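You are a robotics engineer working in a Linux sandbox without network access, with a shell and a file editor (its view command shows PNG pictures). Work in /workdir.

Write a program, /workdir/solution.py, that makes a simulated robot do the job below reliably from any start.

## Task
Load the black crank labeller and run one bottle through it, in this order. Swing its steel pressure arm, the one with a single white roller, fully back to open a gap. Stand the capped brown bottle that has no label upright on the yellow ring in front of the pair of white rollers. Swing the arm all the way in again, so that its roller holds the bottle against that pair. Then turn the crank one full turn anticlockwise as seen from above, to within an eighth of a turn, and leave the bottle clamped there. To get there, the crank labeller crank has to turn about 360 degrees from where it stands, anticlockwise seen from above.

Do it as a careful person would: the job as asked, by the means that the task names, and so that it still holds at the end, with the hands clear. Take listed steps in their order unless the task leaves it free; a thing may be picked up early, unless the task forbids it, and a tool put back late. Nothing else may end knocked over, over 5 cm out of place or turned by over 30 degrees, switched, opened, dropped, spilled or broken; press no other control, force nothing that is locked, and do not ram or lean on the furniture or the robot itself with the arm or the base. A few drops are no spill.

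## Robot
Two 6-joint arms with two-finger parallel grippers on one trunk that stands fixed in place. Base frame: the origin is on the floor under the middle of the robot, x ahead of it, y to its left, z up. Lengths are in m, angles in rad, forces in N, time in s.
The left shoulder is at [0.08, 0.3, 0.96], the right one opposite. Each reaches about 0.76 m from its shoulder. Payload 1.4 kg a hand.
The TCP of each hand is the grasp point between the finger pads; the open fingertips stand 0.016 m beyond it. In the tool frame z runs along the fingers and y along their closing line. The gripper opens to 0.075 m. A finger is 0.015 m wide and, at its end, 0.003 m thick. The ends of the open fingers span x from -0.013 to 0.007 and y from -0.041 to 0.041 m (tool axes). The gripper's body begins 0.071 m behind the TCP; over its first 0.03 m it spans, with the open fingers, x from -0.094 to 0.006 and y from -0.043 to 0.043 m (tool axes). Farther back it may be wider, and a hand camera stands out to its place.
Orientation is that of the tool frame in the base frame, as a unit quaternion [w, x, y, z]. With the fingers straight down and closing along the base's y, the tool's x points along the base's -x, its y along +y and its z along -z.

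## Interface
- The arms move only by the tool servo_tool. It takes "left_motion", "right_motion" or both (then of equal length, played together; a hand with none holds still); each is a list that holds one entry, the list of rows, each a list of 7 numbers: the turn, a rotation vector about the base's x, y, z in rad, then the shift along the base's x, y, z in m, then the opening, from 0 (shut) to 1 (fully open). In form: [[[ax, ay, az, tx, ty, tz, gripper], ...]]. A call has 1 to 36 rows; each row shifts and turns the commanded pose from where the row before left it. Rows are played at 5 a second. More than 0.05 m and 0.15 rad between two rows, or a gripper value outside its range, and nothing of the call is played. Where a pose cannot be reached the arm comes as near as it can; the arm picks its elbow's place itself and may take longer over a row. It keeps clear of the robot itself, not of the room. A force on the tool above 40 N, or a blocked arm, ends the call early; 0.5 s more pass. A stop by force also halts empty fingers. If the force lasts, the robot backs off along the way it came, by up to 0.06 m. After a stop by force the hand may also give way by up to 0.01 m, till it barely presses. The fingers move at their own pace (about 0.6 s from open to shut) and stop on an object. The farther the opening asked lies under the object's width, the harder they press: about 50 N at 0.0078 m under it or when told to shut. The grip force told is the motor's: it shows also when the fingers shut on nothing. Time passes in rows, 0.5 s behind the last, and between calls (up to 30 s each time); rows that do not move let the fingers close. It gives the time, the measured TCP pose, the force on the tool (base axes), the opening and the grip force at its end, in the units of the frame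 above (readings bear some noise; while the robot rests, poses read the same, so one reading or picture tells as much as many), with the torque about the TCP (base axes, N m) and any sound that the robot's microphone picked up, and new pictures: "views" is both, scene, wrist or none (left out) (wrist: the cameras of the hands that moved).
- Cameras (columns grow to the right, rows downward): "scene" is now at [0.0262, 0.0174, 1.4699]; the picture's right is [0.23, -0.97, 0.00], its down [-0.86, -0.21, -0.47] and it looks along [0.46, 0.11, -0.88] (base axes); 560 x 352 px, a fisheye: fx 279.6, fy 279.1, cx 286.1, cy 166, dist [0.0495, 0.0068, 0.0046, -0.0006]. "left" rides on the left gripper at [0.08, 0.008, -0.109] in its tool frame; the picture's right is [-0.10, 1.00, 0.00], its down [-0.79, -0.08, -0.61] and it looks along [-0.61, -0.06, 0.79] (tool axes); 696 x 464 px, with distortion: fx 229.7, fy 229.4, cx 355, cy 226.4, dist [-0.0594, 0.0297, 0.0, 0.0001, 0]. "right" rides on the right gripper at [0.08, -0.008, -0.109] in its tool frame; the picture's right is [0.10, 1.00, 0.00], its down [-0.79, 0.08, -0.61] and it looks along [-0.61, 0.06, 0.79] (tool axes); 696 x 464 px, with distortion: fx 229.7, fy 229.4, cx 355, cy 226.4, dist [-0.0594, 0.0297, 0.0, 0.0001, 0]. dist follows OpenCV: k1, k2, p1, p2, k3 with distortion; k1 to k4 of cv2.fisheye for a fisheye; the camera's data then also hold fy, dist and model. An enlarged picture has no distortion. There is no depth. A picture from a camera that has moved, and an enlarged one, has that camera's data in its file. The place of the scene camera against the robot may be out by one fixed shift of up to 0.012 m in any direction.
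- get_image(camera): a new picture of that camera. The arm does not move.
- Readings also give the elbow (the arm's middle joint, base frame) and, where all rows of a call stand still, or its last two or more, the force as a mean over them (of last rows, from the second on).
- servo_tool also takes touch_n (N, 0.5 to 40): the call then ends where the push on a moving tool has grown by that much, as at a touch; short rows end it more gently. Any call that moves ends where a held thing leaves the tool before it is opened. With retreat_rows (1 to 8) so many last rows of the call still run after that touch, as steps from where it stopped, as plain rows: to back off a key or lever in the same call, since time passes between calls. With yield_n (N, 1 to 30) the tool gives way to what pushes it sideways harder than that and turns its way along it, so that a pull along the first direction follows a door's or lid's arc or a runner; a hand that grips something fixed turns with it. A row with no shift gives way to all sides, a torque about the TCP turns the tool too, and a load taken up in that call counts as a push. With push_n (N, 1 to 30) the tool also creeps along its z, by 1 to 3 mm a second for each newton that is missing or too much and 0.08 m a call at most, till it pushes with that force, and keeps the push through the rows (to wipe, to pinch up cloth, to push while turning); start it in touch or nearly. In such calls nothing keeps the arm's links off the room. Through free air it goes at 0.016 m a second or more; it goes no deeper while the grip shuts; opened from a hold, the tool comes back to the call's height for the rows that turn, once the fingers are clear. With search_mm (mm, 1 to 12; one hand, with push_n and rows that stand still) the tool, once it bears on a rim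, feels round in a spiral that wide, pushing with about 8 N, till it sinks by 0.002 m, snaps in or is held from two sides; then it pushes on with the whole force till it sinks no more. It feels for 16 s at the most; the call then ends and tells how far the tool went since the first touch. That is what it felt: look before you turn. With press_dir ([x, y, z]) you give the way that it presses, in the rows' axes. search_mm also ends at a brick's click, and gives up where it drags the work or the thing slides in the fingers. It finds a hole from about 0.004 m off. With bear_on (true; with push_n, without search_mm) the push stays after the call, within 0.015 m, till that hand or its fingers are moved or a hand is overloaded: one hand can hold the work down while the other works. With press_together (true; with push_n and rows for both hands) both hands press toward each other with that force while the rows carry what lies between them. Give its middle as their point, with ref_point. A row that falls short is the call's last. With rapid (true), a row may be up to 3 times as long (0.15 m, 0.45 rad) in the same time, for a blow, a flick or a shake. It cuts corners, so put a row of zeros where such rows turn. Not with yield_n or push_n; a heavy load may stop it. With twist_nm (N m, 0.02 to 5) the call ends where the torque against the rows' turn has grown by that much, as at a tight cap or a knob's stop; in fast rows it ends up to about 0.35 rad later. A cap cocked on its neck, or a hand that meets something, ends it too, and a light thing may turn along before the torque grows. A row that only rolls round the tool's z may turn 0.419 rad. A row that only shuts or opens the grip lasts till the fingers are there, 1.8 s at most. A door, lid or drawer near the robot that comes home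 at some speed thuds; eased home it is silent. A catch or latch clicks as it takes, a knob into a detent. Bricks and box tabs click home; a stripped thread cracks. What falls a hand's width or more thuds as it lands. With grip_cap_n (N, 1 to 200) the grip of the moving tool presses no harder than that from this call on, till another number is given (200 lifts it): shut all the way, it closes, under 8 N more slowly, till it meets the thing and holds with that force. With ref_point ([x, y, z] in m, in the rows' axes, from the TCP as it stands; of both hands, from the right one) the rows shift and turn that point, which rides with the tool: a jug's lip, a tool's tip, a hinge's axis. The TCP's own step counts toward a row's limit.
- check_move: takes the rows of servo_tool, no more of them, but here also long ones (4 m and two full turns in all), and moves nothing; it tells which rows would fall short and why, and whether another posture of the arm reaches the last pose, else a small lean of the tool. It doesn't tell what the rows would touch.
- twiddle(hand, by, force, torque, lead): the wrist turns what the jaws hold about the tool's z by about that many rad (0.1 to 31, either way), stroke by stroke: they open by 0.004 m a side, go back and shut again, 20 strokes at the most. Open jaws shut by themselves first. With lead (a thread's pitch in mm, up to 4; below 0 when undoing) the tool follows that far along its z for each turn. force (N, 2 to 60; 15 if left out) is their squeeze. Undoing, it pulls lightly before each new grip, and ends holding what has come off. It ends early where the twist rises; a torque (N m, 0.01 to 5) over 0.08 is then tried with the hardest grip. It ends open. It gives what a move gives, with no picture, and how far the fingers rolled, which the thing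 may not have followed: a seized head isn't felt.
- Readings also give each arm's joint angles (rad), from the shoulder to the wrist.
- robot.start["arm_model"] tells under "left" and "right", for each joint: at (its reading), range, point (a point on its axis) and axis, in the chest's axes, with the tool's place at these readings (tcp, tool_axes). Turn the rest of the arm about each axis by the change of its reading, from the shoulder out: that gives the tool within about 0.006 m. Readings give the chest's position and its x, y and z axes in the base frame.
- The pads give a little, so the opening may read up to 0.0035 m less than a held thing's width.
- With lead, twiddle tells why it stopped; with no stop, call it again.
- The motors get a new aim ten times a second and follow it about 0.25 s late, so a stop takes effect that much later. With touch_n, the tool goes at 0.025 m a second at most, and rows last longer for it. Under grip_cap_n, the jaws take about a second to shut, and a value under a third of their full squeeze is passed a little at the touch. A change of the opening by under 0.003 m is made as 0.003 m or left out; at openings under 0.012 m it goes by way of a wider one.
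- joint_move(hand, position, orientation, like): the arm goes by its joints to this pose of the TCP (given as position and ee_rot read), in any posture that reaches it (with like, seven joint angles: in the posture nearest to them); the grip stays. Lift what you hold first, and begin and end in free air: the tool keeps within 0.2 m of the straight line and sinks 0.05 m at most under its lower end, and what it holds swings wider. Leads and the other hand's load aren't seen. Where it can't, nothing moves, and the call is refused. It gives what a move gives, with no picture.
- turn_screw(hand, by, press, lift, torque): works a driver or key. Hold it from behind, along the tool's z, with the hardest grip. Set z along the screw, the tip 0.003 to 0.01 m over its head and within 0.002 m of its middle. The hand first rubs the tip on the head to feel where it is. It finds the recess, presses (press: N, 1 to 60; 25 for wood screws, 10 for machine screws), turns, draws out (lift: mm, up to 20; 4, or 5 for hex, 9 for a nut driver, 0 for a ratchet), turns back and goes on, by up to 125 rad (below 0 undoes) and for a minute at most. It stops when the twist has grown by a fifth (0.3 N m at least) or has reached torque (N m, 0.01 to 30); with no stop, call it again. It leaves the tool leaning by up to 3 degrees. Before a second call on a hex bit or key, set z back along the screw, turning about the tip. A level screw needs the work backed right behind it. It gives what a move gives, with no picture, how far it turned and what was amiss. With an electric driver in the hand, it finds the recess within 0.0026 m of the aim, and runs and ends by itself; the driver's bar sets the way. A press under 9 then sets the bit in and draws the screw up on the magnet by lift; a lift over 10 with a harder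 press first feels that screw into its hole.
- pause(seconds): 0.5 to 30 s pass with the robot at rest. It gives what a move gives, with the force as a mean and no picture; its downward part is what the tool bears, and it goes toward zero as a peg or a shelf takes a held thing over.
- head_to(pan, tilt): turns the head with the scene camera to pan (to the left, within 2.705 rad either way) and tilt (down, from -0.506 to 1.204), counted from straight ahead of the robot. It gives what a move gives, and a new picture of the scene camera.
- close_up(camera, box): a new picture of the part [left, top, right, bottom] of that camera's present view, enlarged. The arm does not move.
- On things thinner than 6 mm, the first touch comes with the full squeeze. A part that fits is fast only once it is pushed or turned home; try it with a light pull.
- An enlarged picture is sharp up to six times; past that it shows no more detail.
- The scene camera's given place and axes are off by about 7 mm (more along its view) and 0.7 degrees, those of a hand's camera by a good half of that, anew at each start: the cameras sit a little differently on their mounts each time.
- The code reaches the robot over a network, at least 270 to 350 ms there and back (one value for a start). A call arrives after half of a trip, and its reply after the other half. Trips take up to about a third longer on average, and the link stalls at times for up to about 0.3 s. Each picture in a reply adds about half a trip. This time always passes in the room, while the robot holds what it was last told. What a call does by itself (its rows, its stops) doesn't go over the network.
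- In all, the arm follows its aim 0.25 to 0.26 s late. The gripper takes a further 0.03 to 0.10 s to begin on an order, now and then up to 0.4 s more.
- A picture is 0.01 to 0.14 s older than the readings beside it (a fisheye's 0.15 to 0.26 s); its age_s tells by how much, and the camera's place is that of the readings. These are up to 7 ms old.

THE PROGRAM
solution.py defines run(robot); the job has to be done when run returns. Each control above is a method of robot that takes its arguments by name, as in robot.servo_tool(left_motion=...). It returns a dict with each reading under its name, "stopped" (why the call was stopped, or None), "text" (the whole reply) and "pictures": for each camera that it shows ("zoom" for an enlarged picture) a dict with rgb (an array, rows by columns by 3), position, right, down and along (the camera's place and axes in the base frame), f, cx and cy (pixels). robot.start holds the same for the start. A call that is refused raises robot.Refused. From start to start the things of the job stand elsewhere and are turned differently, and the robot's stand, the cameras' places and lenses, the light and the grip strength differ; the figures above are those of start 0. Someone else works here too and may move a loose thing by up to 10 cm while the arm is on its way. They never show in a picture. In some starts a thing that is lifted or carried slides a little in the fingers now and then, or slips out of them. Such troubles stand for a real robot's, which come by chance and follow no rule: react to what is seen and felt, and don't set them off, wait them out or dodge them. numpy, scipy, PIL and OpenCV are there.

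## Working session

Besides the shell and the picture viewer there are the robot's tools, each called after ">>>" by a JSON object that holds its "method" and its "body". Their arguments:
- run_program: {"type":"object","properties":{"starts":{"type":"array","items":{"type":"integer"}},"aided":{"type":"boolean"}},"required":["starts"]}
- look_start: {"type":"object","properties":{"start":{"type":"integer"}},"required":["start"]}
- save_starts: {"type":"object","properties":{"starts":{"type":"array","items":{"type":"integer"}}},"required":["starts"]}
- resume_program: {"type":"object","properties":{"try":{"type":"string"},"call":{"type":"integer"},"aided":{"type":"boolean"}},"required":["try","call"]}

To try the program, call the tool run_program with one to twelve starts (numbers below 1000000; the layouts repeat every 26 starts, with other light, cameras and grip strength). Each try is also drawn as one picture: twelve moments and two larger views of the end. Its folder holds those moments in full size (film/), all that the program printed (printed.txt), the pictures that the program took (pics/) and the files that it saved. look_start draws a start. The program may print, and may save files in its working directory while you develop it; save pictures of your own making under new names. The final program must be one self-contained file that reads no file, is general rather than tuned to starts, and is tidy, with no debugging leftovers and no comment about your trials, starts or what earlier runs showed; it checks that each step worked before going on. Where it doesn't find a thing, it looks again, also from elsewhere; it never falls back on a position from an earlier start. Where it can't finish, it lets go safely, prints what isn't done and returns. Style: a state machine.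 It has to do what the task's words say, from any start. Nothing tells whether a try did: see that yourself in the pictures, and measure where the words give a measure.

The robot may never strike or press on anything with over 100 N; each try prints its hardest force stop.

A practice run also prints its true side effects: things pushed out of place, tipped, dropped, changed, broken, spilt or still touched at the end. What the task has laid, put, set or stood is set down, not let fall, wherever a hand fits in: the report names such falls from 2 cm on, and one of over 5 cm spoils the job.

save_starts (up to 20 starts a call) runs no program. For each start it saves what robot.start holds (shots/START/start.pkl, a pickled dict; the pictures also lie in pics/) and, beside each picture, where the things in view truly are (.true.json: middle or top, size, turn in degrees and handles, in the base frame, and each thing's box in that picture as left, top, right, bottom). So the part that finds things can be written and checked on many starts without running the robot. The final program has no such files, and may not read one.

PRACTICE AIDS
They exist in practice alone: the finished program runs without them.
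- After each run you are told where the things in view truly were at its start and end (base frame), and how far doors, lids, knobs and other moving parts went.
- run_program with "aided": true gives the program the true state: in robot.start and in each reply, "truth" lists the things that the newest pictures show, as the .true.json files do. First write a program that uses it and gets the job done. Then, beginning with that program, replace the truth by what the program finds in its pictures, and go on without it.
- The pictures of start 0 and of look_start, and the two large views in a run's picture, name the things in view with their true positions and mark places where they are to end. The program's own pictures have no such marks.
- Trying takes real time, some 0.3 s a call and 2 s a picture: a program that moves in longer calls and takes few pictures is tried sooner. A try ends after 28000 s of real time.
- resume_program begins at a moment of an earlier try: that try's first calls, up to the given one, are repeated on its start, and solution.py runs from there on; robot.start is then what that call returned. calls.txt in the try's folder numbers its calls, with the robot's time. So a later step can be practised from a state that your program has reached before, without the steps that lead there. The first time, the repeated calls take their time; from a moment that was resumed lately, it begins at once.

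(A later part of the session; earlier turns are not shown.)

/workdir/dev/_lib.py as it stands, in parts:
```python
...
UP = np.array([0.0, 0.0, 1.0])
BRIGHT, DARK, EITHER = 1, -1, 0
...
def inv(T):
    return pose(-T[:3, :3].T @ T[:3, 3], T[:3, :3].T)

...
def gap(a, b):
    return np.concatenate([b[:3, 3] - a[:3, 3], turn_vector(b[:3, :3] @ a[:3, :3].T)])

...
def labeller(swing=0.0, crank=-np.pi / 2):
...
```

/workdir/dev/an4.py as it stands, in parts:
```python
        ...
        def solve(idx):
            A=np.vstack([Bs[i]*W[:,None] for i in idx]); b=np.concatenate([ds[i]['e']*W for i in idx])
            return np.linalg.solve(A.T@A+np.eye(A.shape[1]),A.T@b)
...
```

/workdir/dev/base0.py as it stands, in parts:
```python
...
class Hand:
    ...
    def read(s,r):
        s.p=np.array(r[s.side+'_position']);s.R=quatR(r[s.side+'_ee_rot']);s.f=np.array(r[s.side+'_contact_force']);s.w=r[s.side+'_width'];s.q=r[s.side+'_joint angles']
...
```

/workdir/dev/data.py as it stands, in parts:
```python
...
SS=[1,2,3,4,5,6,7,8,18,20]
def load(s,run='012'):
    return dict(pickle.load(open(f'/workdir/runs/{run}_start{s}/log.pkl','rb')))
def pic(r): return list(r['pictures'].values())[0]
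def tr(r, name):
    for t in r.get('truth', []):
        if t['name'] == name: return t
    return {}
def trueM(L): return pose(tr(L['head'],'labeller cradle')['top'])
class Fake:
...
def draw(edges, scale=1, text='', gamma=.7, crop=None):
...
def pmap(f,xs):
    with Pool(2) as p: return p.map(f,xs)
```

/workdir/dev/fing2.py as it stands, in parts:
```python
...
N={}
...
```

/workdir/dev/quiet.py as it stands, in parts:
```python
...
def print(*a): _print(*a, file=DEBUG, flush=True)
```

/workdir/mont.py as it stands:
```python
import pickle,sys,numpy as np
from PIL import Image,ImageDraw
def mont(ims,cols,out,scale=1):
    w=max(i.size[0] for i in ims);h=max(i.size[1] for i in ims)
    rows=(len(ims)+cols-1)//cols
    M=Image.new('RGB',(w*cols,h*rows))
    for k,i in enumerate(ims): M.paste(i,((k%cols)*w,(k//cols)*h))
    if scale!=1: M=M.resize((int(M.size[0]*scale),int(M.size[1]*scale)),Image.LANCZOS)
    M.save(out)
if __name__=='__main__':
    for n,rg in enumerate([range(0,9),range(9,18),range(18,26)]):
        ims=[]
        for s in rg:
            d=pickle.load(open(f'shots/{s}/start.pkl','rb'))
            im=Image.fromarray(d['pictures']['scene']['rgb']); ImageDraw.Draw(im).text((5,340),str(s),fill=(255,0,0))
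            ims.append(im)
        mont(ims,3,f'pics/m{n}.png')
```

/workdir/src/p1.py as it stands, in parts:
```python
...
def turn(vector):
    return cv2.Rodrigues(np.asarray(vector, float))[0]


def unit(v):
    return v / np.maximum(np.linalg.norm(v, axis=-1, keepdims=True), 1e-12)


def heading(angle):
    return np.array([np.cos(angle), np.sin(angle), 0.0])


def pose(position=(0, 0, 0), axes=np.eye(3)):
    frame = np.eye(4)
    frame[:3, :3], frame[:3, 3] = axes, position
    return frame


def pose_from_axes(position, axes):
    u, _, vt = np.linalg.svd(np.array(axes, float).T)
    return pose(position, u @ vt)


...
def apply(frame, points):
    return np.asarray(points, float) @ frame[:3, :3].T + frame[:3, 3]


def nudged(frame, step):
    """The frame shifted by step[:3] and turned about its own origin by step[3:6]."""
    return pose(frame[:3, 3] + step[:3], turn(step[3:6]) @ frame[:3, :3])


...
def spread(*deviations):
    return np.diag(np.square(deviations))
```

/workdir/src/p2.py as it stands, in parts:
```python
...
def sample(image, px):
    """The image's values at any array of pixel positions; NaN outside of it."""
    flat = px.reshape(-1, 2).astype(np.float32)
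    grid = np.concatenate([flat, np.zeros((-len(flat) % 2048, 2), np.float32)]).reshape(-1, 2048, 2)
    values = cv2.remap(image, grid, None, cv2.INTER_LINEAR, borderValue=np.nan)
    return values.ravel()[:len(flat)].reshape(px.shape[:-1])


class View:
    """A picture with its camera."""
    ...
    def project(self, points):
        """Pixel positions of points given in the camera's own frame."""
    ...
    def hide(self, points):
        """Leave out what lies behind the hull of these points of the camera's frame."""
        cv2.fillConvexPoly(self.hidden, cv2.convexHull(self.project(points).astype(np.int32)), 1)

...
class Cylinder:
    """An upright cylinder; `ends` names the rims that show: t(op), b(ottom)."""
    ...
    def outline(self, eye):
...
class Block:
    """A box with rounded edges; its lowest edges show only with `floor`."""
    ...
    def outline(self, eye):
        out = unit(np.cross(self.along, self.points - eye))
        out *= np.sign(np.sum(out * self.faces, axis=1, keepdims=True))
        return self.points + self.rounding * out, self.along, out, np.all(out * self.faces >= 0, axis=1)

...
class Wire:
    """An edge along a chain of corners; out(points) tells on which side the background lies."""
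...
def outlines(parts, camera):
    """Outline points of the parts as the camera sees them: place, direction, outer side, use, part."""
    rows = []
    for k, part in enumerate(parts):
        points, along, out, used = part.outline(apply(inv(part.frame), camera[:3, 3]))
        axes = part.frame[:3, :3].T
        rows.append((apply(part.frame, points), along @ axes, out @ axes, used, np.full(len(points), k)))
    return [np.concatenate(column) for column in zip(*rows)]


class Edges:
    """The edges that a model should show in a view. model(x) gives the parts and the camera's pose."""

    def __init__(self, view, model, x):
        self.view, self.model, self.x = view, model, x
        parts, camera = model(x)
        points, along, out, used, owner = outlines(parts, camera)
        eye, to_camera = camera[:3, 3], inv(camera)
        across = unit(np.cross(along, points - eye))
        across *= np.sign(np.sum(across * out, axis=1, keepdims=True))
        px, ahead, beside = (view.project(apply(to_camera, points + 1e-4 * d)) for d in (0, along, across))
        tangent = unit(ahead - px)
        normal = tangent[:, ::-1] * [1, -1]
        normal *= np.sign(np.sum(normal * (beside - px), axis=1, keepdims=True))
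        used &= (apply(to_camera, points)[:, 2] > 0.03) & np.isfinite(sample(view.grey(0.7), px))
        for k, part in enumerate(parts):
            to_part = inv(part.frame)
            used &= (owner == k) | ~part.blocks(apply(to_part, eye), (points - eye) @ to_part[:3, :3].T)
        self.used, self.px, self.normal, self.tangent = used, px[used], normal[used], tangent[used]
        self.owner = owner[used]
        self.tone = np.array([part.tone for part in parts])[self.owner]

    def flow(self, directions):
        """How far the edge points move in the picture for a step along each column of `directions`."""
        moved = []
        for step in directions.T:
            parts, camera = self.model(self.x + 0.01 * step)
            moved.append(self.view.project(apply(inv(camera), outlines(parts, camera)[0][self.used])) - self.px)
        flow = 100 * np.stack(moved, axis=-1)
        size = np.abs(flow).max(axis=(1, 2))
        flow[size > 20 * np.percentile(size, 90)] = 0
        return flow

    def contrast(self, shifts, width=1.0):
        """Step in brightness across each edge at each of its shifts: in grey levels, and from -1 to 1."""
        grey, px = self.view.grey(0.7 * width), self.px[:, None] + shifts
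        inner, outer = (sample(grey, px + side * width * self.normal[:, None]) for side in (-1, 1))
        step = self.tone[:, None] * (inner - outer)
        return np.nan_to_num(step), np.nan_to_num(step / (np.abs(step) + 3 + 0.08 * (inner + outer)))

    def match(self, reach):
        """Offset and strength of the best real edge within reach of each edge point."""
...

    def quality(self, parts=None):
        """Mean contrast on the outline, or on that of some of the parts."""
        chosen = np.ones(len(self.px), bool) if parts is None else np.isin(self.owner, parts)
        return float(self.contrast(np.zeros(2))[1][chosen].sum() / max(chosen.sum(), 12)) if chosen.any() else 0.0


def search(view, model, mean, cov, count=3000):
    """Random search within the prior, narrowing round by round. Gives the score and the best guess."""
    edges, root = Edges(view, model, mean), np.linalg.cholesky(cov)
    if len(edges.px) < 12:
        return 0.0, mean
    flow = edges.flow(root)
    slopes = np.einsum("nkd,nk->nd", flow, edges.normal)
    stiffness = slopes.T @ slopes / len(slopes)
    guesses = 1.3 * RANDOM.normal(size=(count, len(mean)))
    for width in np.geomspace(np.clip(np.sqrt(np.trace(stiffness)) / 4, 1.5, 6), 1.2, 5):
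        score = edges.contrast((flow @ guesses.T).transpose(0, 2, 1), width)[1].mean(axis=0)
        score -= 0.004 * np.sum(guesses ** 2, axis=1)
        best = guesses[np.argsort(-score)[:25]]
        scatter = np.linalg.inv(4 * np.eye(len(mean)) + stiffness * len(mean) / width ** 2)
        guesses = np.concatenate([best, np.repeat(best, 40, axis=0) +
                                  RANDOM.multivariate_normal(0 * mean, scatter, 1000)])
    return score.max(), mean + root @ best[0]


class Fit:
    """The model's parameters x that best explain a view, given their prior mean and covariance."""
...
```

View /workdir/pics/z.png

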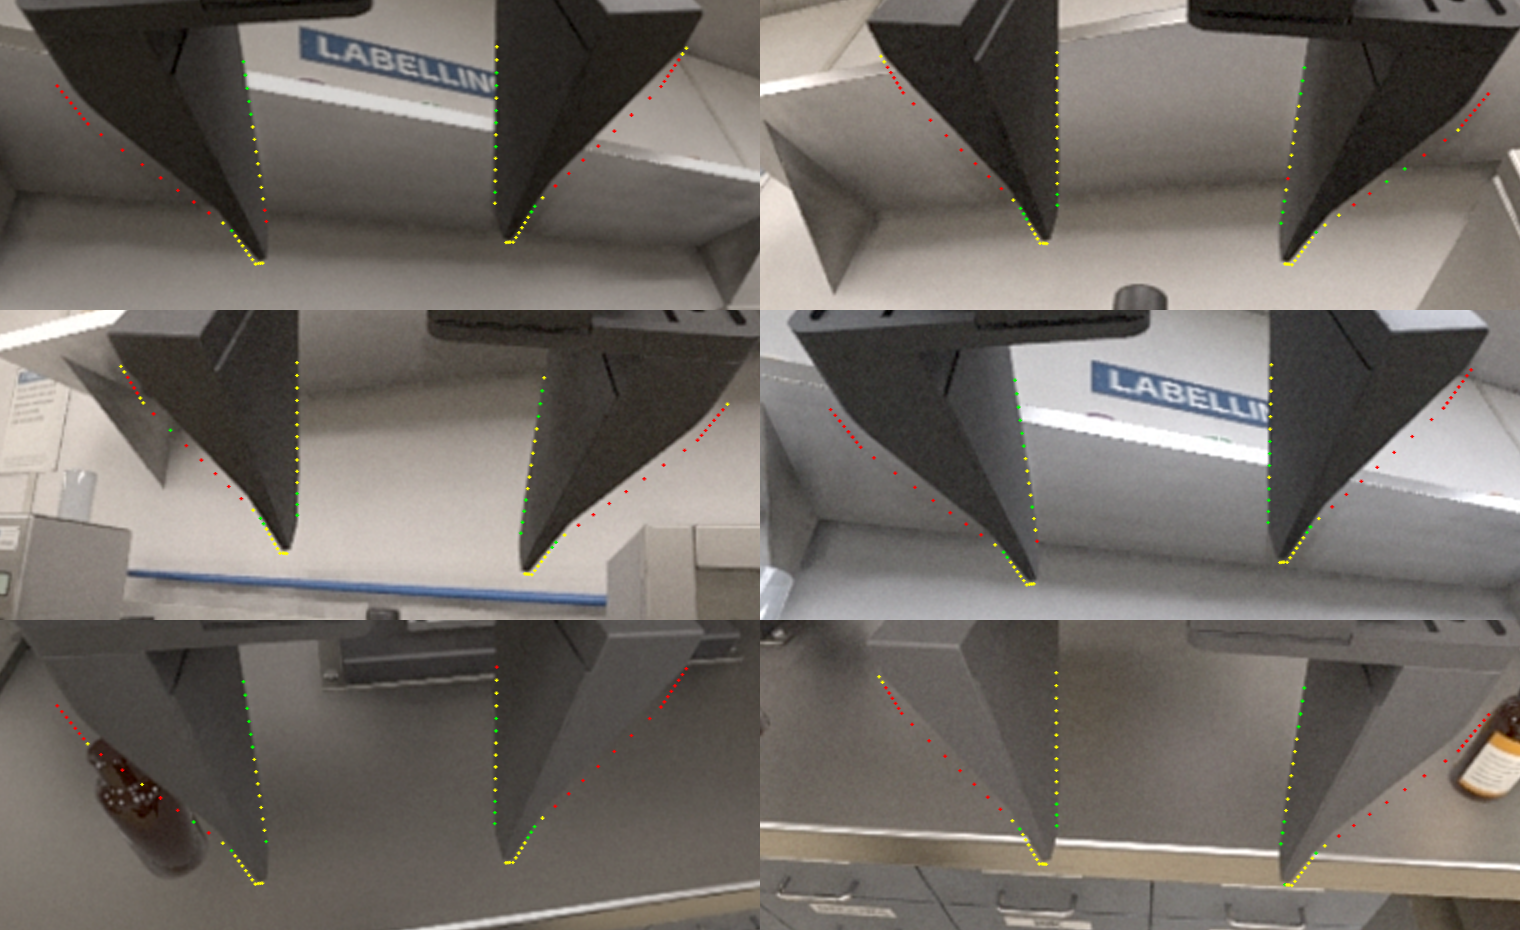

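```bash
cd /workdir/dev; export OMP_NUM_THREADS=1 OPENBLAS_NUM_THREADS=1; python3 - <<'E'
src=open('fing2.py').read().split('def fingers')[0]
exec(src)
def fingers(p):
    outer=np.array([[.006,p[0],p[7]-.001],[.006,p[1],p[8]],[.006,p[2],p[9]],[.006,p[3],-.055]])
    inner=np.array([[p[4],.0375,.012],[p[5],.0375,-.03]])
    parts=[]
    for s in (-1,1):
        parts+=[Wire(pose(),outer*[1,s,1],lambda q,s=s:0*q+[0,s,0],DARK,8),Wire(pose(),inner*[1,s,1],lambda q:0*q+[-1,0,0],DARK,14),
                Wire(pose(),[[.006,s*.0385,p[7]],[.006,s*.0398,p[7]]],lambda q:0*q+UP,DARK,3)]
    return parts
P=np.array([.041,.045,.061,.062,-.009,-.037,.006,.016,-.005,-.044]); P0=P.copy()
items=[(2*k+j,side,View(s['pictures'][side])) for k,s in enumerate(sts) for j,side in enumerate(('left','right'))]
items+=[(2*s+(side=='right'),side,View(pic(load(s)[t]))) for s in SS for side,t in (('left','fwd'),('right','rfwd'),('right','rlook'))]
sd=np.array([.0035]*3+[.004]*3); C=spread(*sd)
X=np.zeros((52,6))
for rnd in range(2):
  for c,side,v in items: X[c]=Fit(v,lambda x:(fingers(P),nudged(N[side],x)),np.zeros(6),C).x
  for reach in (5,4,3,2,2):
    n=len(P); H=np.zeros((n+312,n+312)); g=np.zeros(n+312); res=[]
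    ps=np.array([.01]*7+[.0003,.01,.01])
    H[:n,:n]=np.diag(ps**-2); g[:n]=-(P-P0)/ps**2
    for c in range(52):
        i=slice(n+6*c,n+6*c+6); H[i,i]+=np.diag(sd**-2); g[i]-=X[c]/sd**2
    for k,(c,side,v) in enumerate(items):
        e=Edges(v,lambda z:(fingers(z[:n]),nudged(N[side],z[n:])),np.r_[P,X[c]]); off,st=e.match(reach)
        J=np.einsum('nkd,nk->nd',e.flow(np.eye(n+6)*.01),e.normal)*100; w=st**2/(1+(off/(reach*.4))**2)*(4 if k>=52 else 1)
        idx=np.r_[:n,n+6*c:n+6*c+6]; H[np.ix_(idx,idx)]+=J.T@(w[:,None]*J); g[idx]+=J.T@(w*off)
        if k>=52: res.append(np.sqrt(np.sum(w*off**2)/w.sum()))
    d=np.linalg.solve(H,g); P=P+d[:n]; X+=d[n:].reshape(52,6)
  print('P',P,'rms',np.mean(res),'mean',X.mean(0),'sd',X.std(0))
ims=[]
for k,(c,side,v) in enumerate(items):
    f=Fit(v,lambda x:(fingers(P),nudged(N[side],x)),np.zeros(6),C)
    if k>=52 and k<64 or k<8: print(c,round(f.quality,2),((f.x-X[c])[:3]*1e3).round(1),(np.sqrt(np.diag(f.cov))[:3]*1e3).round(1))
    if k in (52,53,2,3): ims.append(draw(f.edges,2,crop=(170,175,550,330)))
mont(ims,2,'/workdir/pics/z.png')
E
```

```text
[ 0.0801  0.0079 -0.109 ] [ 0.08   -0.0078 -0.109 ]
P [ 0.0397  0.0441  0.0594  0.0603 -0.0124 -0.0408  0.006   0.015  -0.011  -0.0476] rms 0.3276839325468852 mean [-0.0016  0.0005  0.0025 -0.0019  0.0008 -0.0001] sd [0.0033 0.0022 0.0038 0.0044 0.0028 0.0021]
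P [ 0.0397  0.0441  0.0594  0.0603 -0.0125 -0.0409  0.006   0.015  -0.011  -0.0476] rms 0.33367996179603104 mean [-0.0016  0.0005  0.0025 -0.0019  0.0009 -0.0001] sd [0.0033 0.0022 0.0038 0.0046 0.0029 0.0022]
0 0.36 [-0. -0.  0.] [0.5 0.6 1. ]
1 0.42 [0. 0. 0.] [0.5 0.6 1.1]
2 0.34 [ 0.4 -0.7 -0.5] [0.5 0.6 1. ]
3 0.49 [0.3 1.  0.2] [0.5 0.6 1.1]
4 0.47 [-0.  -0.4 -0.9] [0.4 0.6 0.9]
5 0.42 [ 1.   1.3 -0.7] [0.5 0.6 1. ]
6 0.4 [ 0.4 -0.6 -1.1] [0.5 0.6 1. ]
7 0.38 [ 1.2  1.6 -0.7] [0.5 0.6 1. ]
2 0.73 [ 0.3 -0.6 -0.2] [0.3 0.6 0.7]
3 0.76 [0.4 0.9 0.3] [0.3 0.6 0.8]
3 0.74 [0.5 1.  0.2] [0.4 0.6 0.7]
4 0.75 [ 0.1 -0.4 -0.5] [0.3 0.5 0.7]
5 0.74 [ 0.7  1.  -0.3] [0.4 0.6 0.8]
5 0.76 [ 0.7  1.  -0.1] [0.3 0.5 0.7]
6 0.71 [ 0.2 -0.5 -0.5] [0.3 0.5 0.7]
7 0.72 [ 0.9  1.3 -0.4] [0.3 0.5 0.8]
7 0.76 [ 0.9  1.3 -0.1] [0.3 0.5 0.7]
8 0.75 [ 0.3 -0.5 -0.4] [0.3 0.5 0.7]
9 0.73 [0.8 0.8 0.7] [0.3 0.6 0.8]
9 0.77 [0.8 0.8 0.7] [0.3 0.6 0.8]
```

View /workdir/pics/z.png

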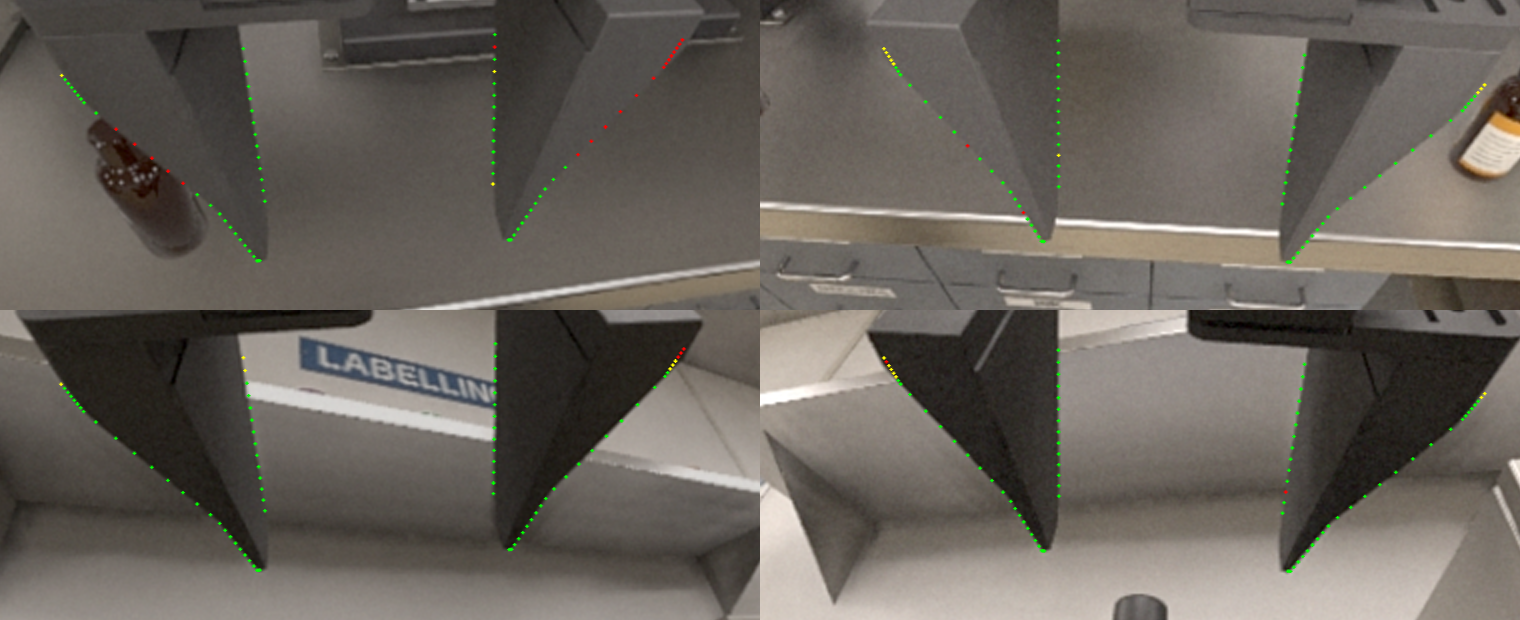

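```bash
cd /workdir/dev
cat > ../src/p3.py <<'E'


# ---------------------------------------------------------------- the things, by their shapes
# The labeller's frame has its origin in the middle of the yellow ring and x toward the roller pair.

TABLE = -0.03
ARM_PIVOT, POST_RADIUS, POST_TOP = np.array([-0.05, -0.085, 0.0]), 0.16, 0.0916
ARM_BACK = 50 * DEG
CRANK_PIVOT, CRANK_RADIUS, KNOB_RADIUS = np.array([0.04, -0.165, 0.0]), 0.055, 0.0116
BOTTLE_RADIUS, CAP_RADIUS, CAP_LOW, CAP_TOP = 0.0195, 0.014, 0.078, 0.094
ARM_PARTS, KNOB_PARTS, BODY_PARTS, CAP_PARTS = [0, 1, 2], [3], [13], [14]

FIXED_PARTS = [
    Cylinder(pose([0.028, 0.02, 0]), 0.012, 0.002, 0.055, BRIGHT),
    Cylinder(pose([0.028, -0.02, 0]), 0.012, 0.002, 0.055, BRIGHT),
    Cylinder(pose([0.155, 0.05, 0]), 0.0523, 0.015, 0.0627, BRIGHT, "t", 10),
    Cylinder(pose([0.155, 0.05, 0]), 0.0653, 0.0107, 0.0127, BRIGHT, "b", 14),
    Wire(pose(), [0.022 * heading(a * 15 * DEG) for a in range(25)], lambda p: p, BRIGHT),
    Wire(pose(), [0.0196 * heading(a * 15 * DEG) for a in range(25)], lambda p: -p, BRIGHT),
    Block(pose(), [-0.0195, -0.2095, -0.01], [0.1005, -0.1205, 0.1003], 0.009, DARK),
    Block(pose(), [-0.0202, -0.2053, 0.0331], [-0.0197, -0.1283, 0.0573], 0, BRIGHT, floor=True),
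    Block(pose(), [-0.0695, -0.2195, TABLE], [0.2297, 0.1395, 0], 0.005, DARK, count=12)]


def post_place(swing):
    """Where the handle post of the pressure arm stands; swing is 0 with the arm all the way in."""
    return ARM_PIVOT + POST_RADIUS * heading(swing + 90 * DEG)


def knob_place(crank):
    return CRANK_PIVOT + CRANK_RADIUS * heading(crank)


def labeller_parts(swing, crank):
    """Pressure roller, post, arm and crank knob; then drive rollers, reel, ring, gearbox, name plate and deck."""
    arm = pose(ARM_PIVOT, turn(swing * UP))
    return [Cylinder(arm @ pose([0.028, 0.085, 0]), 0.011, 0.0245, 0.0555, BRIGHT, count=6),
            Cylinder(pose(post_place(swing)), 0.009, 0.025, POST_TOP, DARK, "t"),
            Block(arm, [-0.007, 0.01, 0.014], [0.007, 0.15, 0.0233], 0.001, BRIGHT, floor=True),
            Cylinder(pose(knob_place(crank)), KNOB_RADIUS, 0.14, 0.1855, DARK, "t")] + FIXED_PARTS


def bottle_parts(foot):
    return [Cylinder(foot, BOTTLE_RADIUS, 0.001, 0.063, DARK, "b", 16),
            Cylinder(foot, CAP_RADIUS, CAP_LOW, CAP_TOP, DARK, "t")]


def finger_parts():
    """The outline of the open fingers as the hand's camera sees it, in the tool frame."""
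    chains = [([[0.0076, 0.0397, 0.0115], [0.0076, 0.0441, -0.0135], [0.0076, 0.0594, -0.05]], [0, 1, 0], 10),
              ([[-0.0109, 0.0375, 0.0095], [-0.0393, 0.0375, -0.0325]], [-1, 0, 0], 14),
              ([[0.0076, 0.0385, 0.0125], [0.0076, 0.0398, 0.0125]], [0, 0, 1], 3)]
    return [Wire(pose(), np.multiply(corners, mirror), lambda p: 0 * p + np.multiply(out, mirror), DARK, count)
            for corners, out, count in chains for mirror in ([1, 1, 1], [1, -1, 1])]


def gripper_hulls(width):
    """Hulls round the two fingers and the gripper's body, in the tool frame."""
    finger = np.array([[0.009, -0.002, 0.015], [0.009, 0.005, 0.015], [-0.012, -0.002, 0.013], [0.009, 0.026, -0.05],
                       [0.009, 0.026, -0.07], [-0.06, -0.002, -0.06]]) + [0, width / 2, 0]
    body = np.array([[0.009, 0.06, -0.058], [0.02, 0.06, -0.11], [-0.06, 0.05, -0.08]])
    return [finger, finger * [1, -1, 1], np.concatenate([body, body * [1, -1, 1]])]
E
export OMP_NUM_THREADS=1 OPENBLAS_NUM_THREADS=1; python3 - <<'E'
from data import *
ims=[]
for s in (1,3,4,6,18):
    L=load(s)
    for t in L:
        if t.startswith('z '):
            im=Image.fromarray(pic(L[t])['rgb']).crop((130,130,430,430)); ImageDraw.Draw(im).text((4,4),f'{s} {t}',fill=(255,0,0)); ims.append(im)
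print(len(ims))
mont(ims,5,'/workdir/pics/z.png',.9)
mont([Image.fromarray(pic(load(s)['head'])['rgb']) for s in (3,18)],2,'/workdir/pics/z2.png')
E
```

```text
15
```

View /workdir/pics/z.png

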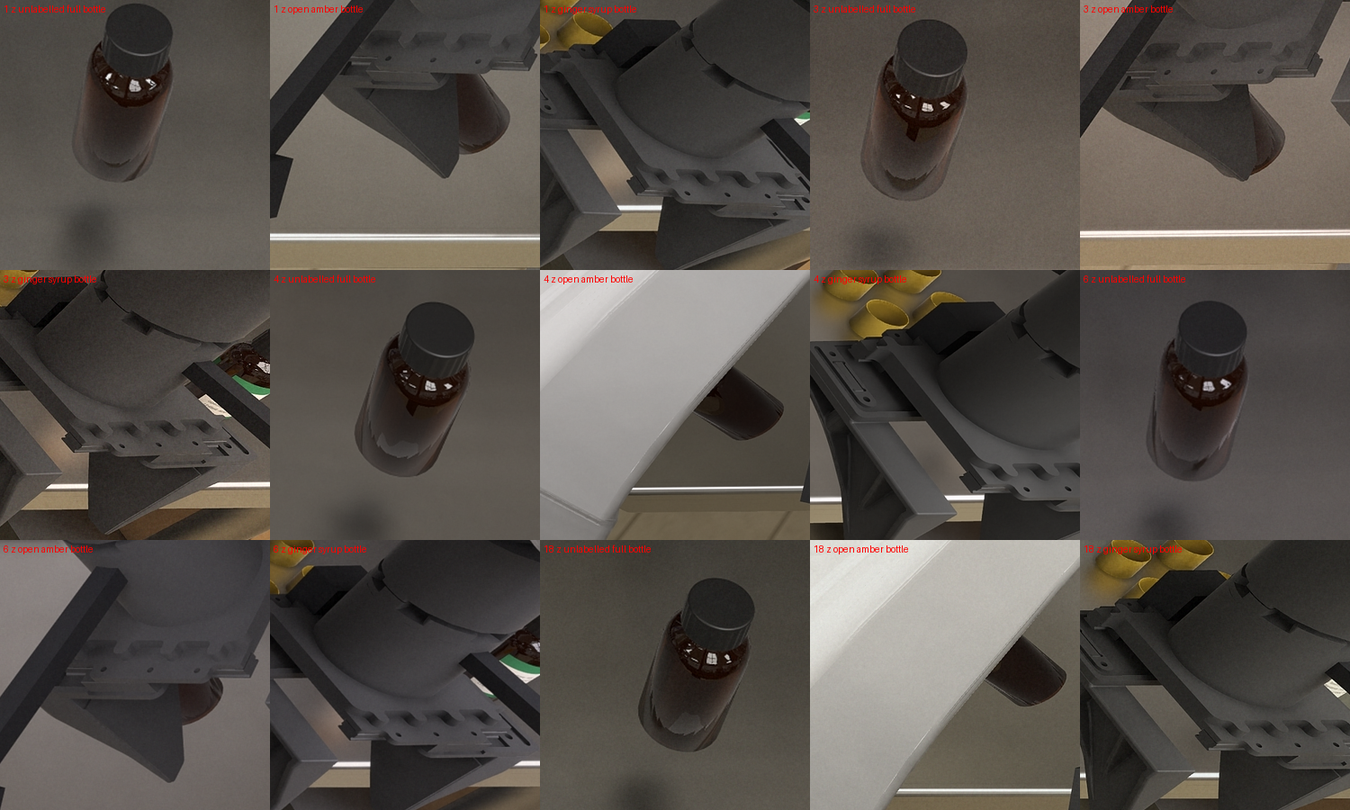

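View /workdir/pics/z2.png

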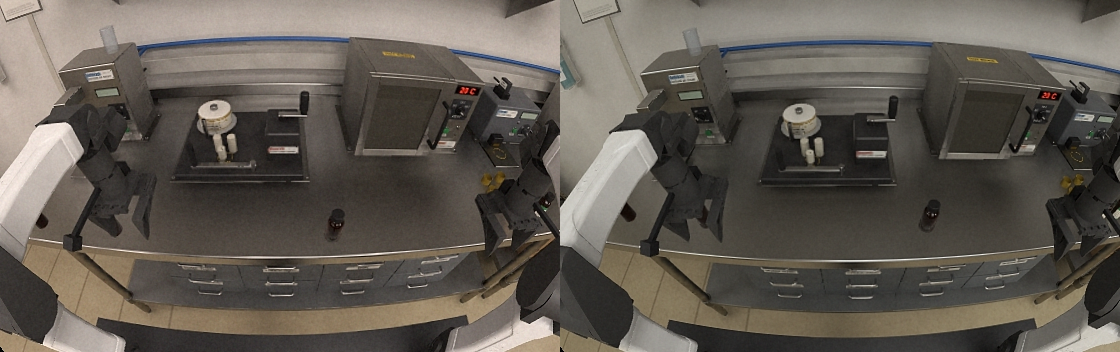

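```bash
cd /workdir/src; python3 - <<'E'
s=open('p2.py').read()
s=s.replace('''    """The edges that a model should show in a view. model(x) gives the parts and the camera's pose."""
''','''    """The edges that a model should show. model(x) gives the camera's pose, the parts, and what may hide them."""
''')
s=s.replace('''        parts, camera = model(x)
        points, along''','''        camera, parts, obstacles = model(x)
        points, along''')
s=s.replace("for k, part in enumerate(parts):\n            to_part","for k, part in enumerate(parts + obstacles):\n            to_part")
s=s.replace("parts, camera = self.model(self.x + 0.01 * step)","camera, parts, _ = self.model(self.x + 0.01 * step)")
s=s[:s.index('    def quality(self')]+'''    def quality(self, width=1.0):
        """Mean contrast along the outline."""
        return float(self.contrast(np.zeros(2), width)[1].sum() / max(len(self.px), 12)) if len(self.px) else 0.0
'''+s[s.index('\n\ndef search'):]
s=s.replace('''        self.used, self.px, self.normal, self.tangent = used, px[used], normal[used], tangent[used]
        self.owner = owner[used]
        self.tone = np.array([part.tone for part in parts])[self.owner]
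''','''        self.used, self.px, self.normal, self.tangent = used, px[used], normal[used], tangent[used]
        self.tone = np.array([part.tone for part in parts])[owner[used]]
''')
open('p2.py','w').write(s)
s=open('p3.py').read()
s=s.replace("ARM_PARTS, KNOB_PARTS, BODY_PARTS, CAP_PARTS = [0, 1, 2], [3], [13], [14]\n","")
a=s.index('def labeller_parts'); b=s.index('def bottle_parts')
s=s[:a]+'''def arm_parts(swing):
    arm = pose(ARM_PIVOT, turn(swing * UP))
    return [Cylinder(arm @ pose([0.028, 0.085, 0]), 0.011, 0.0245, 0.0555, BRIGHT, count=6),
            Cylinder(pose(post_place(swing)), 0.009, 0.025, POST_TOP, DARK, "t"),
            Block(arm, [-0.007, 0.01, 0.014], [0.007, 0.15, 0.0233], 0.001, BRIGHT, floor=True)]


def crank_parts(crank):
    return [Cylinder(pose(knob_place(crank)), KNOB_RADIUS, 0.14, 0.1855, DARK, "t", 10)]


def labeller_parts(swing, crank):
    return FIXED_PARTS + arm_parts(swing) + crank_parts(crank)


'''+s[b:]
s=s.replace("FIXED_PARTS = [","# Roller pair, label reel with its plate, both rims of the ring, gearbox, name plate, deck.\nFIXED_PARTS = [")
open('p3.py','w').write(s)
E
cat > p4.py <<'E'


# ---------------------------------------------------------------- finding the things

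def labeller_frame(x):
    return pose(x[:3], turn(x[3] * UP))


def spot_labeller(view):
    """Search the bench in a view of the scene camera. Gives the fit of the labeller's place and yaw."""
    def model(x):
        return inv(labeller_frame(x)) @ view.pose, FIXED_PARTS, []

    cells = [np.array([x, y, 0.93, 0.0]) for x in (0.45, 0.6, 0.75) for y in np.arange(-0.45, 0.5, 0.15)]
    found = sorted((search(view, model, cell, spread(0.05, 0.05, 0.03, 0.15)) for cell in cells), key=lambda f: -f[0])
    return max((Fit(view, model, x, spread(0.015, 0.015, 0.03, 0.08)) for _, x in found[:4]), key=lambda f: f.quality)


def scan(view, camera, parts_at, angles, obstacles):
    """The angle at which a moving part fits the view best, or None if it does not show."""
    scores = [Edges(view, lambda a: (camera, parts_at(a), obstacles), angle).quality(1.5) for angle in angles]
    return angles[np.argmax(scores)] if max(scores) > 0.15 else None


def redness(view):
    """High on brown glass, low on grey, yellow and tan things, whatever the camera's colour cast."""
    rgb = cv2.GaussianBlur(view.rgb, (0, 0), 1.2) + 1
    r, g, b = np.moveaxis(rgb / np.median(rgb / rgb[..., 1:2], axis=(0, 1)).astype(np.float32), -1, 0)
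    return np.where(view.hidden, np.float32(0), np.clip((r - g - 0.7 * np.maximum(g - b, 0)) / (g + 25), 0, 0.3))


def facing_side(view, camera, image, feet, heights, sideways, radius):
    """Values of an image on the side that upright cylinders at `feet` turn to the camera."""
    toward = unit((camera[:3, 3] - feet) * [1, 1, 0])
    points = [feet + z * UP + s * np.cross(UP, toward) + np.sqrt(max(radius ** 2 - s ** 2, 0)) * toward
              for z in heights for s in sideways]
    return np.nan_to_num(sample(image, view.project(apply(inv(camera), points))))


def brown_spots(view, camera, centre, reach):
    """Places round `centre`, at its height, where a brown bottle may stand; the likeliest first."""
    steps = np.arange(-reach, reach, 0.006)
    feet = np.stack(np.meshgrid(steps, steps, [0.0]), axis=-1)[:, :, 0] + centre
    red, heights = redness(view), (0.02, 0.035, 0.05, 0.062)
    score = facing_side(view, camera, red, feet, heights, (-0.012, 0, 0.012), BOTTLE_RADIUS).mean(axis=0)
    score -= 0.7 * facing_side(view, camera, red, feet, heights + (0.09,), (-0.028, 0.028), 0).mean(axis=0)
    score -= 0.3 * facing_side(view, camera, red, feet, (-0.015, 0.1), (0,), CAP_RADIUS).mean(axis=0)
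    peaks = (score == cv2.dilate(score, np.ones((13, 13)))) & (score > 0.015)
    return feet[peaks][np.argsort(-score[peaks])]


def fit_standing_bottle(view, camera, foot, doubt, obstacles):
    return Fit(view, lambda x: (camera, bottle_parts(pose(x)), obstacles), foot, spread(doubt, doubt, 0.004))


def is_wanted_bottle(view, camera, fit):
    """Brown all over its body, so without a label, and with a grey cap."""
    red, grey = redness(view), view.grey(0.7)
    body = (view, camera, red, fit.x, (0.025, 0.035, 0.045, 0.055, 0.062), (-0.012, -0.006, 0, 0.006, 0.012), BOTTLE_RADIUS)
    brown = facing_side(*body).mean()
    cap = facing_side(view, camera, red, fit.x, (0.083, 0.087, 0.091), (-0.006, 0, 0.006), CAP_RADIUS).mean()
    light = np.percentile(facing_side(view, camera, grey, *body[3:]), 75)
    return fit.quality > 0.15 and brown > 0.04 and cap < 0.5 * brown and light < 1.2 * np.nanmedian(grey)
E
cat > p5.py <<'E'


# ---------------------------------------------------------------- the arms

class Hitch(Exception):
    """A step did not go as planned."""


class Chain:
    """An arm's kinematics."""

    def __init__(self, model, chest):
        self.used = [i for i, axis in enumerate(model["axis"]) if np.linalg.norm(axis) > 0.5]
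        self.rest = np.array(model["at"])[self.used]
        self.low, self.high = np.array(model["range"], float)[self.used].T
        self.low[2] = 0.3  # the elbow short of straight
        self.points = apply(chest, np.array(model["point"])[self.used])
        self.axes = unit(np.array(model["axis"])[self.used]) @ chest[:3, :3].T
        self.tool = chest @ pose_from_axes(model["tcp"], model["tool_axes"])

    def forward(self, joints):
        frame = np.eye(4)
        for point, axis, angle in zip(self.points, self.axes, joints - self.rest):
            axes = turn(axis * angle)
            frame = frame @ pose(point - axes @ point, axes)
        return frame @ self.tool

    def jacobian(self, joints):
        tool = self.forward(joints)
        return np.array([gap(tool, self.forward(joints + d)) for d in 1e-5 * np.eye(len(joints))]).T / 1e-5


class Hand:
    """One arm, worked in the labeller's frame.

    The readings are off by an offset in each joint and a shift of the whole arm. A Kalman filter
    learns both from what the hand's camera sees, so that poses given here are true ones.
    """

    STIFFNESS = np.array([90.0, 80.0, 80.0, 12.0, 12.0, 10.0])  # N m / rad
    FIRST_DOUBT = spread(*np.array([1.0, 1.3, 1.1, 3.5, 2.5, 2.5]) * DEG, 0.012, 0.012, 0.012)
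    PLAY = spread(*[0.2 * DEG] * 6, *[0.0005] * 3)

    def __init__(self, robot, side, labeller):
        self.robot, self.side, self.labeller = robot, side, labeller
        start = robot.start
        chest = pose_from_axes(start["chest position"], start["chest axes"])
        self.chain = Chain(start["arm_model"][side], inv(labeller) @ chest)
        self.shoulder = self.chain.points[0]
        self.note(start)
        self.aim, self.opening = self.read, 1.0
        self.error, self.doubt = np.zeros(9), self.FIRST_DOUBT
        view = View(start["pictures"][side])
        self.given_mount = self.mount = inv(labeller @ self.read) @ view.pose
        self.mount_quality = 0.2
        self.calibrate(view)

    def note(self, reply):
        w, x, y, z = reply[self.side + "_ee_rot"]
        read = pose(reply[self.side + "_position"], Rotation.from_quat([x, y, z, w]).as_matrix())
        self.read = inv(self.labeller) @ read
        self.joints = np.array(reply[self.side + "_joint angles"])[self.chain.used]
        self.width = reply[self.side + "_width"]

    # where the hand truly is

    def calibrate(self, view):
        """Find how the camera sits on the hand from the outline of the open fingers."""
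        fingers = finger_parts()
        fit = Fit(view, lambda x: (nudged(self.given_mount, x), fingers, []), np.zeros(6),
                  spread(*[0.0035] * 3, *[0.004] * 3))
        if fit.quality > self.mount_quality:
            self.mount, self.mount_quality = nudged(self.given_mount, fit.x), fit.quality

    def placed(self, joints):
        return pose(self.error[6:]) @ self.chain.forward(joints + self.error[:6])

    @property
    def now(self):
        return nudged(self.read, gap(self.chain.forward(self.joints), self.placed(self.joints)))

    @property
    def camera(self):
        return self.now @ self.mount

    def error_slopes(self):
        return np.hstack([self.chain.jacobian(self.joints + self.error[:6]), np.eye(6, 3)])

    def pose_doubt(self):
        slopes = self.error_slopes()
        return slopes @ self.doubt @ slopes.T

    def learn(self, seen, seen_doubt):
        """Take in the pose that a fit found, starting from `now` and `pose_doubt`."""
        before = self.pose_doubt()
        gain = self.doubt @ self.error_slopes().T @ np.linalg.inv(before)
        for _ in range(2):
            self.error = self.error + gain @ gap(self.now, seen)
        self.doubt = self.doubt - gain @ (before - seen_doubt) @ gain.T + self.PLAY

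    # planning

    def solve(self, target):
        """Joint readings that bring the hand to a pose, and by how much they miss it."""
        low, high = self.chain.low, self.chain.high
        found = least_squares(lambda q: gap(self.placed(q), target) * [1, 1, 1, 0.2, 0.2, 0.2],
                              np.clip(self.joints, low + 0.01, high - 0.01), bounds=(low, high), max_nfev=40)
        return found.x, np.linalg.norm(found.fun)

    def reaches(self, targets):
        """Whether it gets to all of these poses with some bend of the elbow to spare."""
        return all(miss < 0.001 and joints[2] > 0.62 for joints, miss in map(self.solve, targets))

    def bearing(self, point):
        return np.arctan2(point[1] - self.shoulder[1], point[0] - self.shoulder[0])

    def command(self, target, force=(0, 0, 0)):
        """The pose to ask for, so that the soft joints exert `force` when the hand is at `target`."""
        joints = self.solve(target)[0]
        joints = joints + self.chain.jacobian(joints)[:3].T @ force / self.STIFFNESS
        return self.chain.forward(np.clip(joints, self.chain.low, self.chain.high))

    def compliance(self, direction):
        return np.sum((self.chain.jacobian(self.joints)[:3].T @ direction) ** 2 / self.STIFFNESS)

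    # moving

    def play(self, aims, step=0.03, rest=1, **options):
        """Move the commanded pose through `aims`, at most `step` a row."""
        rows, axes = [], self.labeller[:3, :3]
        for aim in aims:
            move = gap(self.aim, aim)
            count = int(max(np.linalg.norm(move[:3]) / step, np.linalg.norm(move[3:]) / min(5 * step, 0.14))) + 1
            rows += [[*(axes @ move[3:] / count).tolist(), *(axes @ move[:3] / count).tolist(), self.opening]] * count
            self.aim = aim
        rows += [[0.0] * 6 + [self.opening]] * rest
        for first in range(0, len(rows), 36):
            reply = self.robot.servo_tool(**{self.side + "_motion": [rows[first:first + 36]]}, **options)
            self.note(reply)
            if reply["stopped"] or "out of reach" in reply["text"]:
                self.aim = self.read
                raise Hitch(f"the {self.side} hand stopped: {reply['stopped'] or 'out of reach'}")
        return reply

    def move(self, *targets, step=0.03):
        """Go through the poses in straight lines."""
        self.play([self.command(target) for target in targets], step)

    def travel(self, target):
        """Go to a pose by the joints, which keeps them inside their ranges on the way."""
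        first, last = np.clip(self.joints, self.chain.low, self.chain.high), self.solve(target)[0]
        count = int(np.abs(last - first).max() / 0.07) + 2
        self.play([self.chain.forward(q) for q in np.linspace(first, last, count)[1:]], step=0.045)

    def settle(self, target, within=0.0025):
        """Work off what the joints' friction leaves of the way to a pose."""
        for _ in range(5):
            miss = target[:3, 3] - self.now[:3, 3]
            if np.linalg.norm(miss) < within:
                break
            self.play([pose(0.6 * miss) @ self.aim])

    def grip(self, force):
        self.opening = 0.0
        self.play([], rest=3, grip_cap_n=force)

    def open(self, width=0.075):
        self.opening = width / 0.075
        self.play([], rest=2)

    def look(self):
        """A view from the hand's camera with the gripper left out."""
        picture = self.play([], views="wrist")["pictures"][self.side]
        if self.width > 0.074 and self.mount_quality < 0.55:
            self.calibrate(View(picture))
        view = View(picture)
        for hull in gripper_hulls(self.width):
            view.hide(apply(inv(self.mount), hull))
        return view
E
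cd ../dev; export OMP_NUM_THREADS=1 OPENBLAS_NUM_THREADS=1; cat > t1.py <<'E'
from data import *
def one(a):
    kind,s=a
    if kind=='start':
        st=pickle.load(open(f'/workdir/shots/{s}/start.pkl','rb')); v=View(st['pictures']['scene']); y=.11 if s in (4,18,20,25) else .16
    else:
        L=load(s); v=View(pic(L['head'])); y=trueM(L)[1,3]
    t=time.time(); f=spot_labeller(v)
    return kind,s,round(f.quality,2),len(f.edges.px),((f.x[:3]-[.62,y,.93])*1e3).round(0),round(f.x[3]/DEG,1),round(time.time()-t,1)
for r in pmap(one,[('head',s) for s in SS]+[('start',s) for s in range(26)]): print(*r)
E
python3 t1.py
```

```text
head 1 0.52 308 [13.  2. 12.] -0.3 2.2
head 2 0.53 308 [-10.  -9.   0.] -0.2 2.2
head 3 0.54 308 [-5. 14. 17.] 0.6 2.2
head 4 0.53 293 [-9. -5.  8.] 0.5 2.1
head 5 0.52 308 [ 6.  2. -3.] 0.1 2.1
head 6 0.52 308 [-0.  6.  1.] 0.3 2.6
head 7 0.51 308 [ 9.  4. 15.] -0.3 2.1
head 8 0.53 308 [ 0. -0. 10.] -0.1 2.1
head 18 0.54 292 [ -6. -12.   2.] -0.1 2.0
head 20 0.53 294 [-2. 11. -7.] 0.5 2.1
start 0 0.52 302 [ -5.  -1. -10.] -0.0 2.1
start 1 0.52 307 [11.  0.  8.] -0.2 2.1
start 2 0.53 306 [-10.  -9.   2.] -0.4 2.1
start 3 0.52 307 [-1. 13. 19.] 0.1 2.0
start 4 0.52 309 [-13.  -3.   2.] 0.1 2.0
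start 5 0.51 303 [ 8.  5. -5.] 0.1 2.1
start 6 0.5 308 [-1.  6.  1.] 0.3 2.1
start 7 0.5 308 [ 8.  3. 20.] -0.2 2.5
start 8 0.52 308 [1. 1. 8.] 0.0 2.4
start 9 0.55 293 [ 1. -4.  5.] -0.3 1.9
start 10 0.49 252 [-11.  -2.  13.] -0.2 1.7
start 11 0.55 293 [ 9. -4.  1.] 0.5 1.9
start 12 0.53 294 [ 1. -5.  5.] -0.2 1.9
start 13 0.53 307 [-6. -2. 12.] 0.3 1.8
start 14 0.5 309 [-9. 12. -1.] 0.6 2.0
start 15 0.51 307 [ 1.  0. -2.] -0.2 2.0
start 16 0.53 308 [-3. 20. -9.] 0.8 2.0
start 17 0.55 294 [-7. -0. -6.] -0.1 1.9
start 18 0.53 306 [ -6. -11.  -1.] -0.4 2.0
start 19 0.55 294 [ 1. -7.  2.] -0.1 2.1
start 20 0.54 297 [ 1.  9. -5.] 0.5 2.2
start 21 0.5 301 [22.  2. 16.] -0.3 2.1
start 22 0.5 309 [ 8. -1. -2.] -0.6 2.1
start 23 0.5 307 [-18.  17.  18.] 0.9 1.9
start 24 0.52 307 [ 2. -3.  3.] -0.2 1.9
start 25 0.51 301 [11. -5.  2.] 0.3 2.2
```

```bash
cd /workdir/dev; export OMP_NUM_THREADS=1 OPENBLAS_NUM_THREADS=1; cat > t2.py <<'E'
from data import *
def reg(h,r,count):
    h.note(r); p=pic(r)
    if h.mount_quality<.55: h.calibrate(View(p))
    v=View(p)
    for hull in gripper_hulls(h.width): v.hide(apply(inv(h.mount),hull))
    now=h.now
    model=lambda x:(nudged(now,x)@h.mount,labeller_parts(x[6],x[7]),[])
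    f=Fit(v,model,[0]*6+[0,-90*DEG],block_diag(h.pose_doubt(),spread(.01,.02)),count)
    if f.quality>.3: h.learn(nudged(now,f.x),f.cov[:6,:6])
    return f,v,now
def one(a):
    run,s=a; L=load(s,run); M=labeller_frame(spot_labeller(View(pic(L['head']))).x)
    H={k:Hand(Fake(L['start']),k,M) for k in ('left','right')}; out=[]; first=set(); ims=[]
    for t,r in L.items():
        if t in('start','head','fwd') or t[0]=='z': continue
        side=list(r['pictures'])[0]; h=H[side]
        if t=='R0': continue
        f,v,now=reg(h,r,3000 if side in first else 15000)
        extra=''
        if side not in first:
            f0=v.focal.copy()
            def model(x):
                v.focal=f0*(1+x[8]); return nudged(now,x)@h.mount,labeller_parts(x[6],x[7]),[]
            g=Fit(v,model,np.r_[f.x,0],spread(*[.01]*3,*[.03]*3,.01,.02,.02),10); extra=f'focal {g.x[8]*100:.1f}% +-{np.sqrt(g.cov[8,8])*100:.1f} mq {h.mount_quality:.2f}'; v.focal=f0
        first.add(side)
        out.append(f'{s} {t} q {f.quality:.2f} n {len(f.edges.px)} step {(f.x[:3]*1e3).round(0)} {(f.x[3:6]/DEG).round(1)} ang {(f.x[6:]/DEG).round(1)} {extra}')
        if t in('hover','pre'):
            b=apply(inv(trueM(L)),tr(L['head'],'unlabelled full bottle')['centre']); b[2]=TABLE
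            sp=brown_spots(v,h.camera,b+[.06,-.05,0],.14); g=fit_standing_bottle(v,h.camera,sp[0],.015,labeller_parts(0,-90*DEG))
            out[-1]+=f' | spots {len(sp)} {((sp[0]-b)*1e3).round(0)[:2]} fit {((g.x-b)*1e3).round(1)} q {g.quality:.2f} {is_wanted_bottle(v,h.camera,g)}'
            ims.append(draw(Edges(v,lambda x:(h.camera,labeller_parts(0,-90*DEG)+bottle_parts(pose(g.x)),[]),0)))
    return out,ims
ims=[]
for o,i in pmap(one,[('013',s) for s in (3,20)]+[('012',s) for s in SS]): print('\n'.join(o)); ims+=i
mont([ims[k] for k in (4,5,14,15)],2,'/workdir/pics/z.png')
E
time python3 t2.py
```

```text
multiprocessing.pool.RemoteTraceback: 
"""
Traceback (most recent call last):
  File "/workdir/dev/t2.py", line 19, in one
    f,v,now=reg(h,r,3000 if side in first else 15000)
            ~~~^^^^^^^^^^^^^^^^^^^^^^^^^^^^^^^^^^^^^^
  File "/workdir/dev/t2.py", line 3, in reg
    h.note(r); p=pic(r)
    ~~~~~~^^^
  File "/workdir/src/p5.py", line 59, in note
    w, x, y, z = reply[self.side + "_ee_rot"]
                 ~~~~~^^^^^^^^^^^^^^^^^^^^^^^
KeyError: 'left_ee_rot'
"""

The above exception was the direct cause of the following exception:

Traceback (most recent call last):
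  File "/workdir/dev/t2.py", line 35, in <module>
    for o,i in pmap(one,[('013',s) for s in (3,20)]+[('012',s) for s in SS]): print('\n'.join(o)); ims+=i
               ~~~~^^^^^^^^^^^^^^^^^^^^^^^^^^^^^^^^^^^^^^^^^^^^^^^^^^^^^^^^^
  File "/workdir/dev/data.py", line 34, in pmap
    with Pool(2) as p: return p.map(f,xs)
                              ~~~~~^^^^^^
KeyError: 'left_ee_rot'

real	0m7.810s
user	0m13.510s
sys	0m1.457s
```

```bash
cd /workdir/dev; export OMP_NUM_THREADS=1 OPENBLAS_NUM_THREADS=1; python3 - <<'E'
s=open('t2.py').read()
s=s.replace("    h.note(r); p=pic(r)\n","""    p=pic(r)
    if 'left_width' in r: h.note(r)
    else:
        h.read=inv(h.labeller)@View(p).pose@inv(h.given_mount); e=h.error; h.error=0*e; h.joints=h.solve(h.read)[0]; h.error=e
""")
open('t2.py','w').write(s)
E
time python3 t2.py
```

```text
multiprocessing.pool.RemoteTraceback: 
"""
Traceback (most recent call last):
  File "/workdir/dev/t2.py", line 28, in one
    g=Fit(v,model,np.r_[f.x,0],spread(*[.01]*3,*[.03]*3,.01,.02,.02),10); extra=f'focal {g.x[8]*100:.1f}% +-{np.sqrt(g.cov[8,8])*100:.1f} mq {h.mount_quality:.2f}'; v.focal=f0
  File "/workdir/src/p2.py", line 226, in __init__
    self.x, self.cov = search(view, model, mean, cov, count)[1], cov
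                       ~~~~~~^^^^^^^^^^^^^^^^^^^^^^^^^^^^^^^
  File "/workdir/src/p2.py", line 216, in search
    guesses = np.concatenate([best, np.repeat(best, 40, axis=0) +
                                    ~~~~~~~~~~~~~~~~~~~~~~~~~~~~^
ValueError: operands could not be broadcast together with shapes (400,9) (1000,9) 
"""

The above exception was the direct cause of the following exception:

Traceback (most recent call last):
  File "/workdir/dev/t2.py", line 38, in <module>
    for o,i in pmap(one,[('013',s) for s in (3,20)]+[('012',s) for s in SS]): print('\n'.join(o)); ims+=i
               ~~~~^^^^^^^^^^^^^^^^^^^^^^^^^^^^^^^^^^^^^^^^^^^^^^^^^^^^^^^^^
  File "/workdir/dev/data.py", line 34, in pmap
    with Pool(2) as p: return p.map(f,xs)
                              ~~~~~^^^^^^
ValueError: operands could not be broadcast together with shapes (400,9) (1000,9) 

real	0m8.683s
user	0m14.341s
sys	0m2.409s
```

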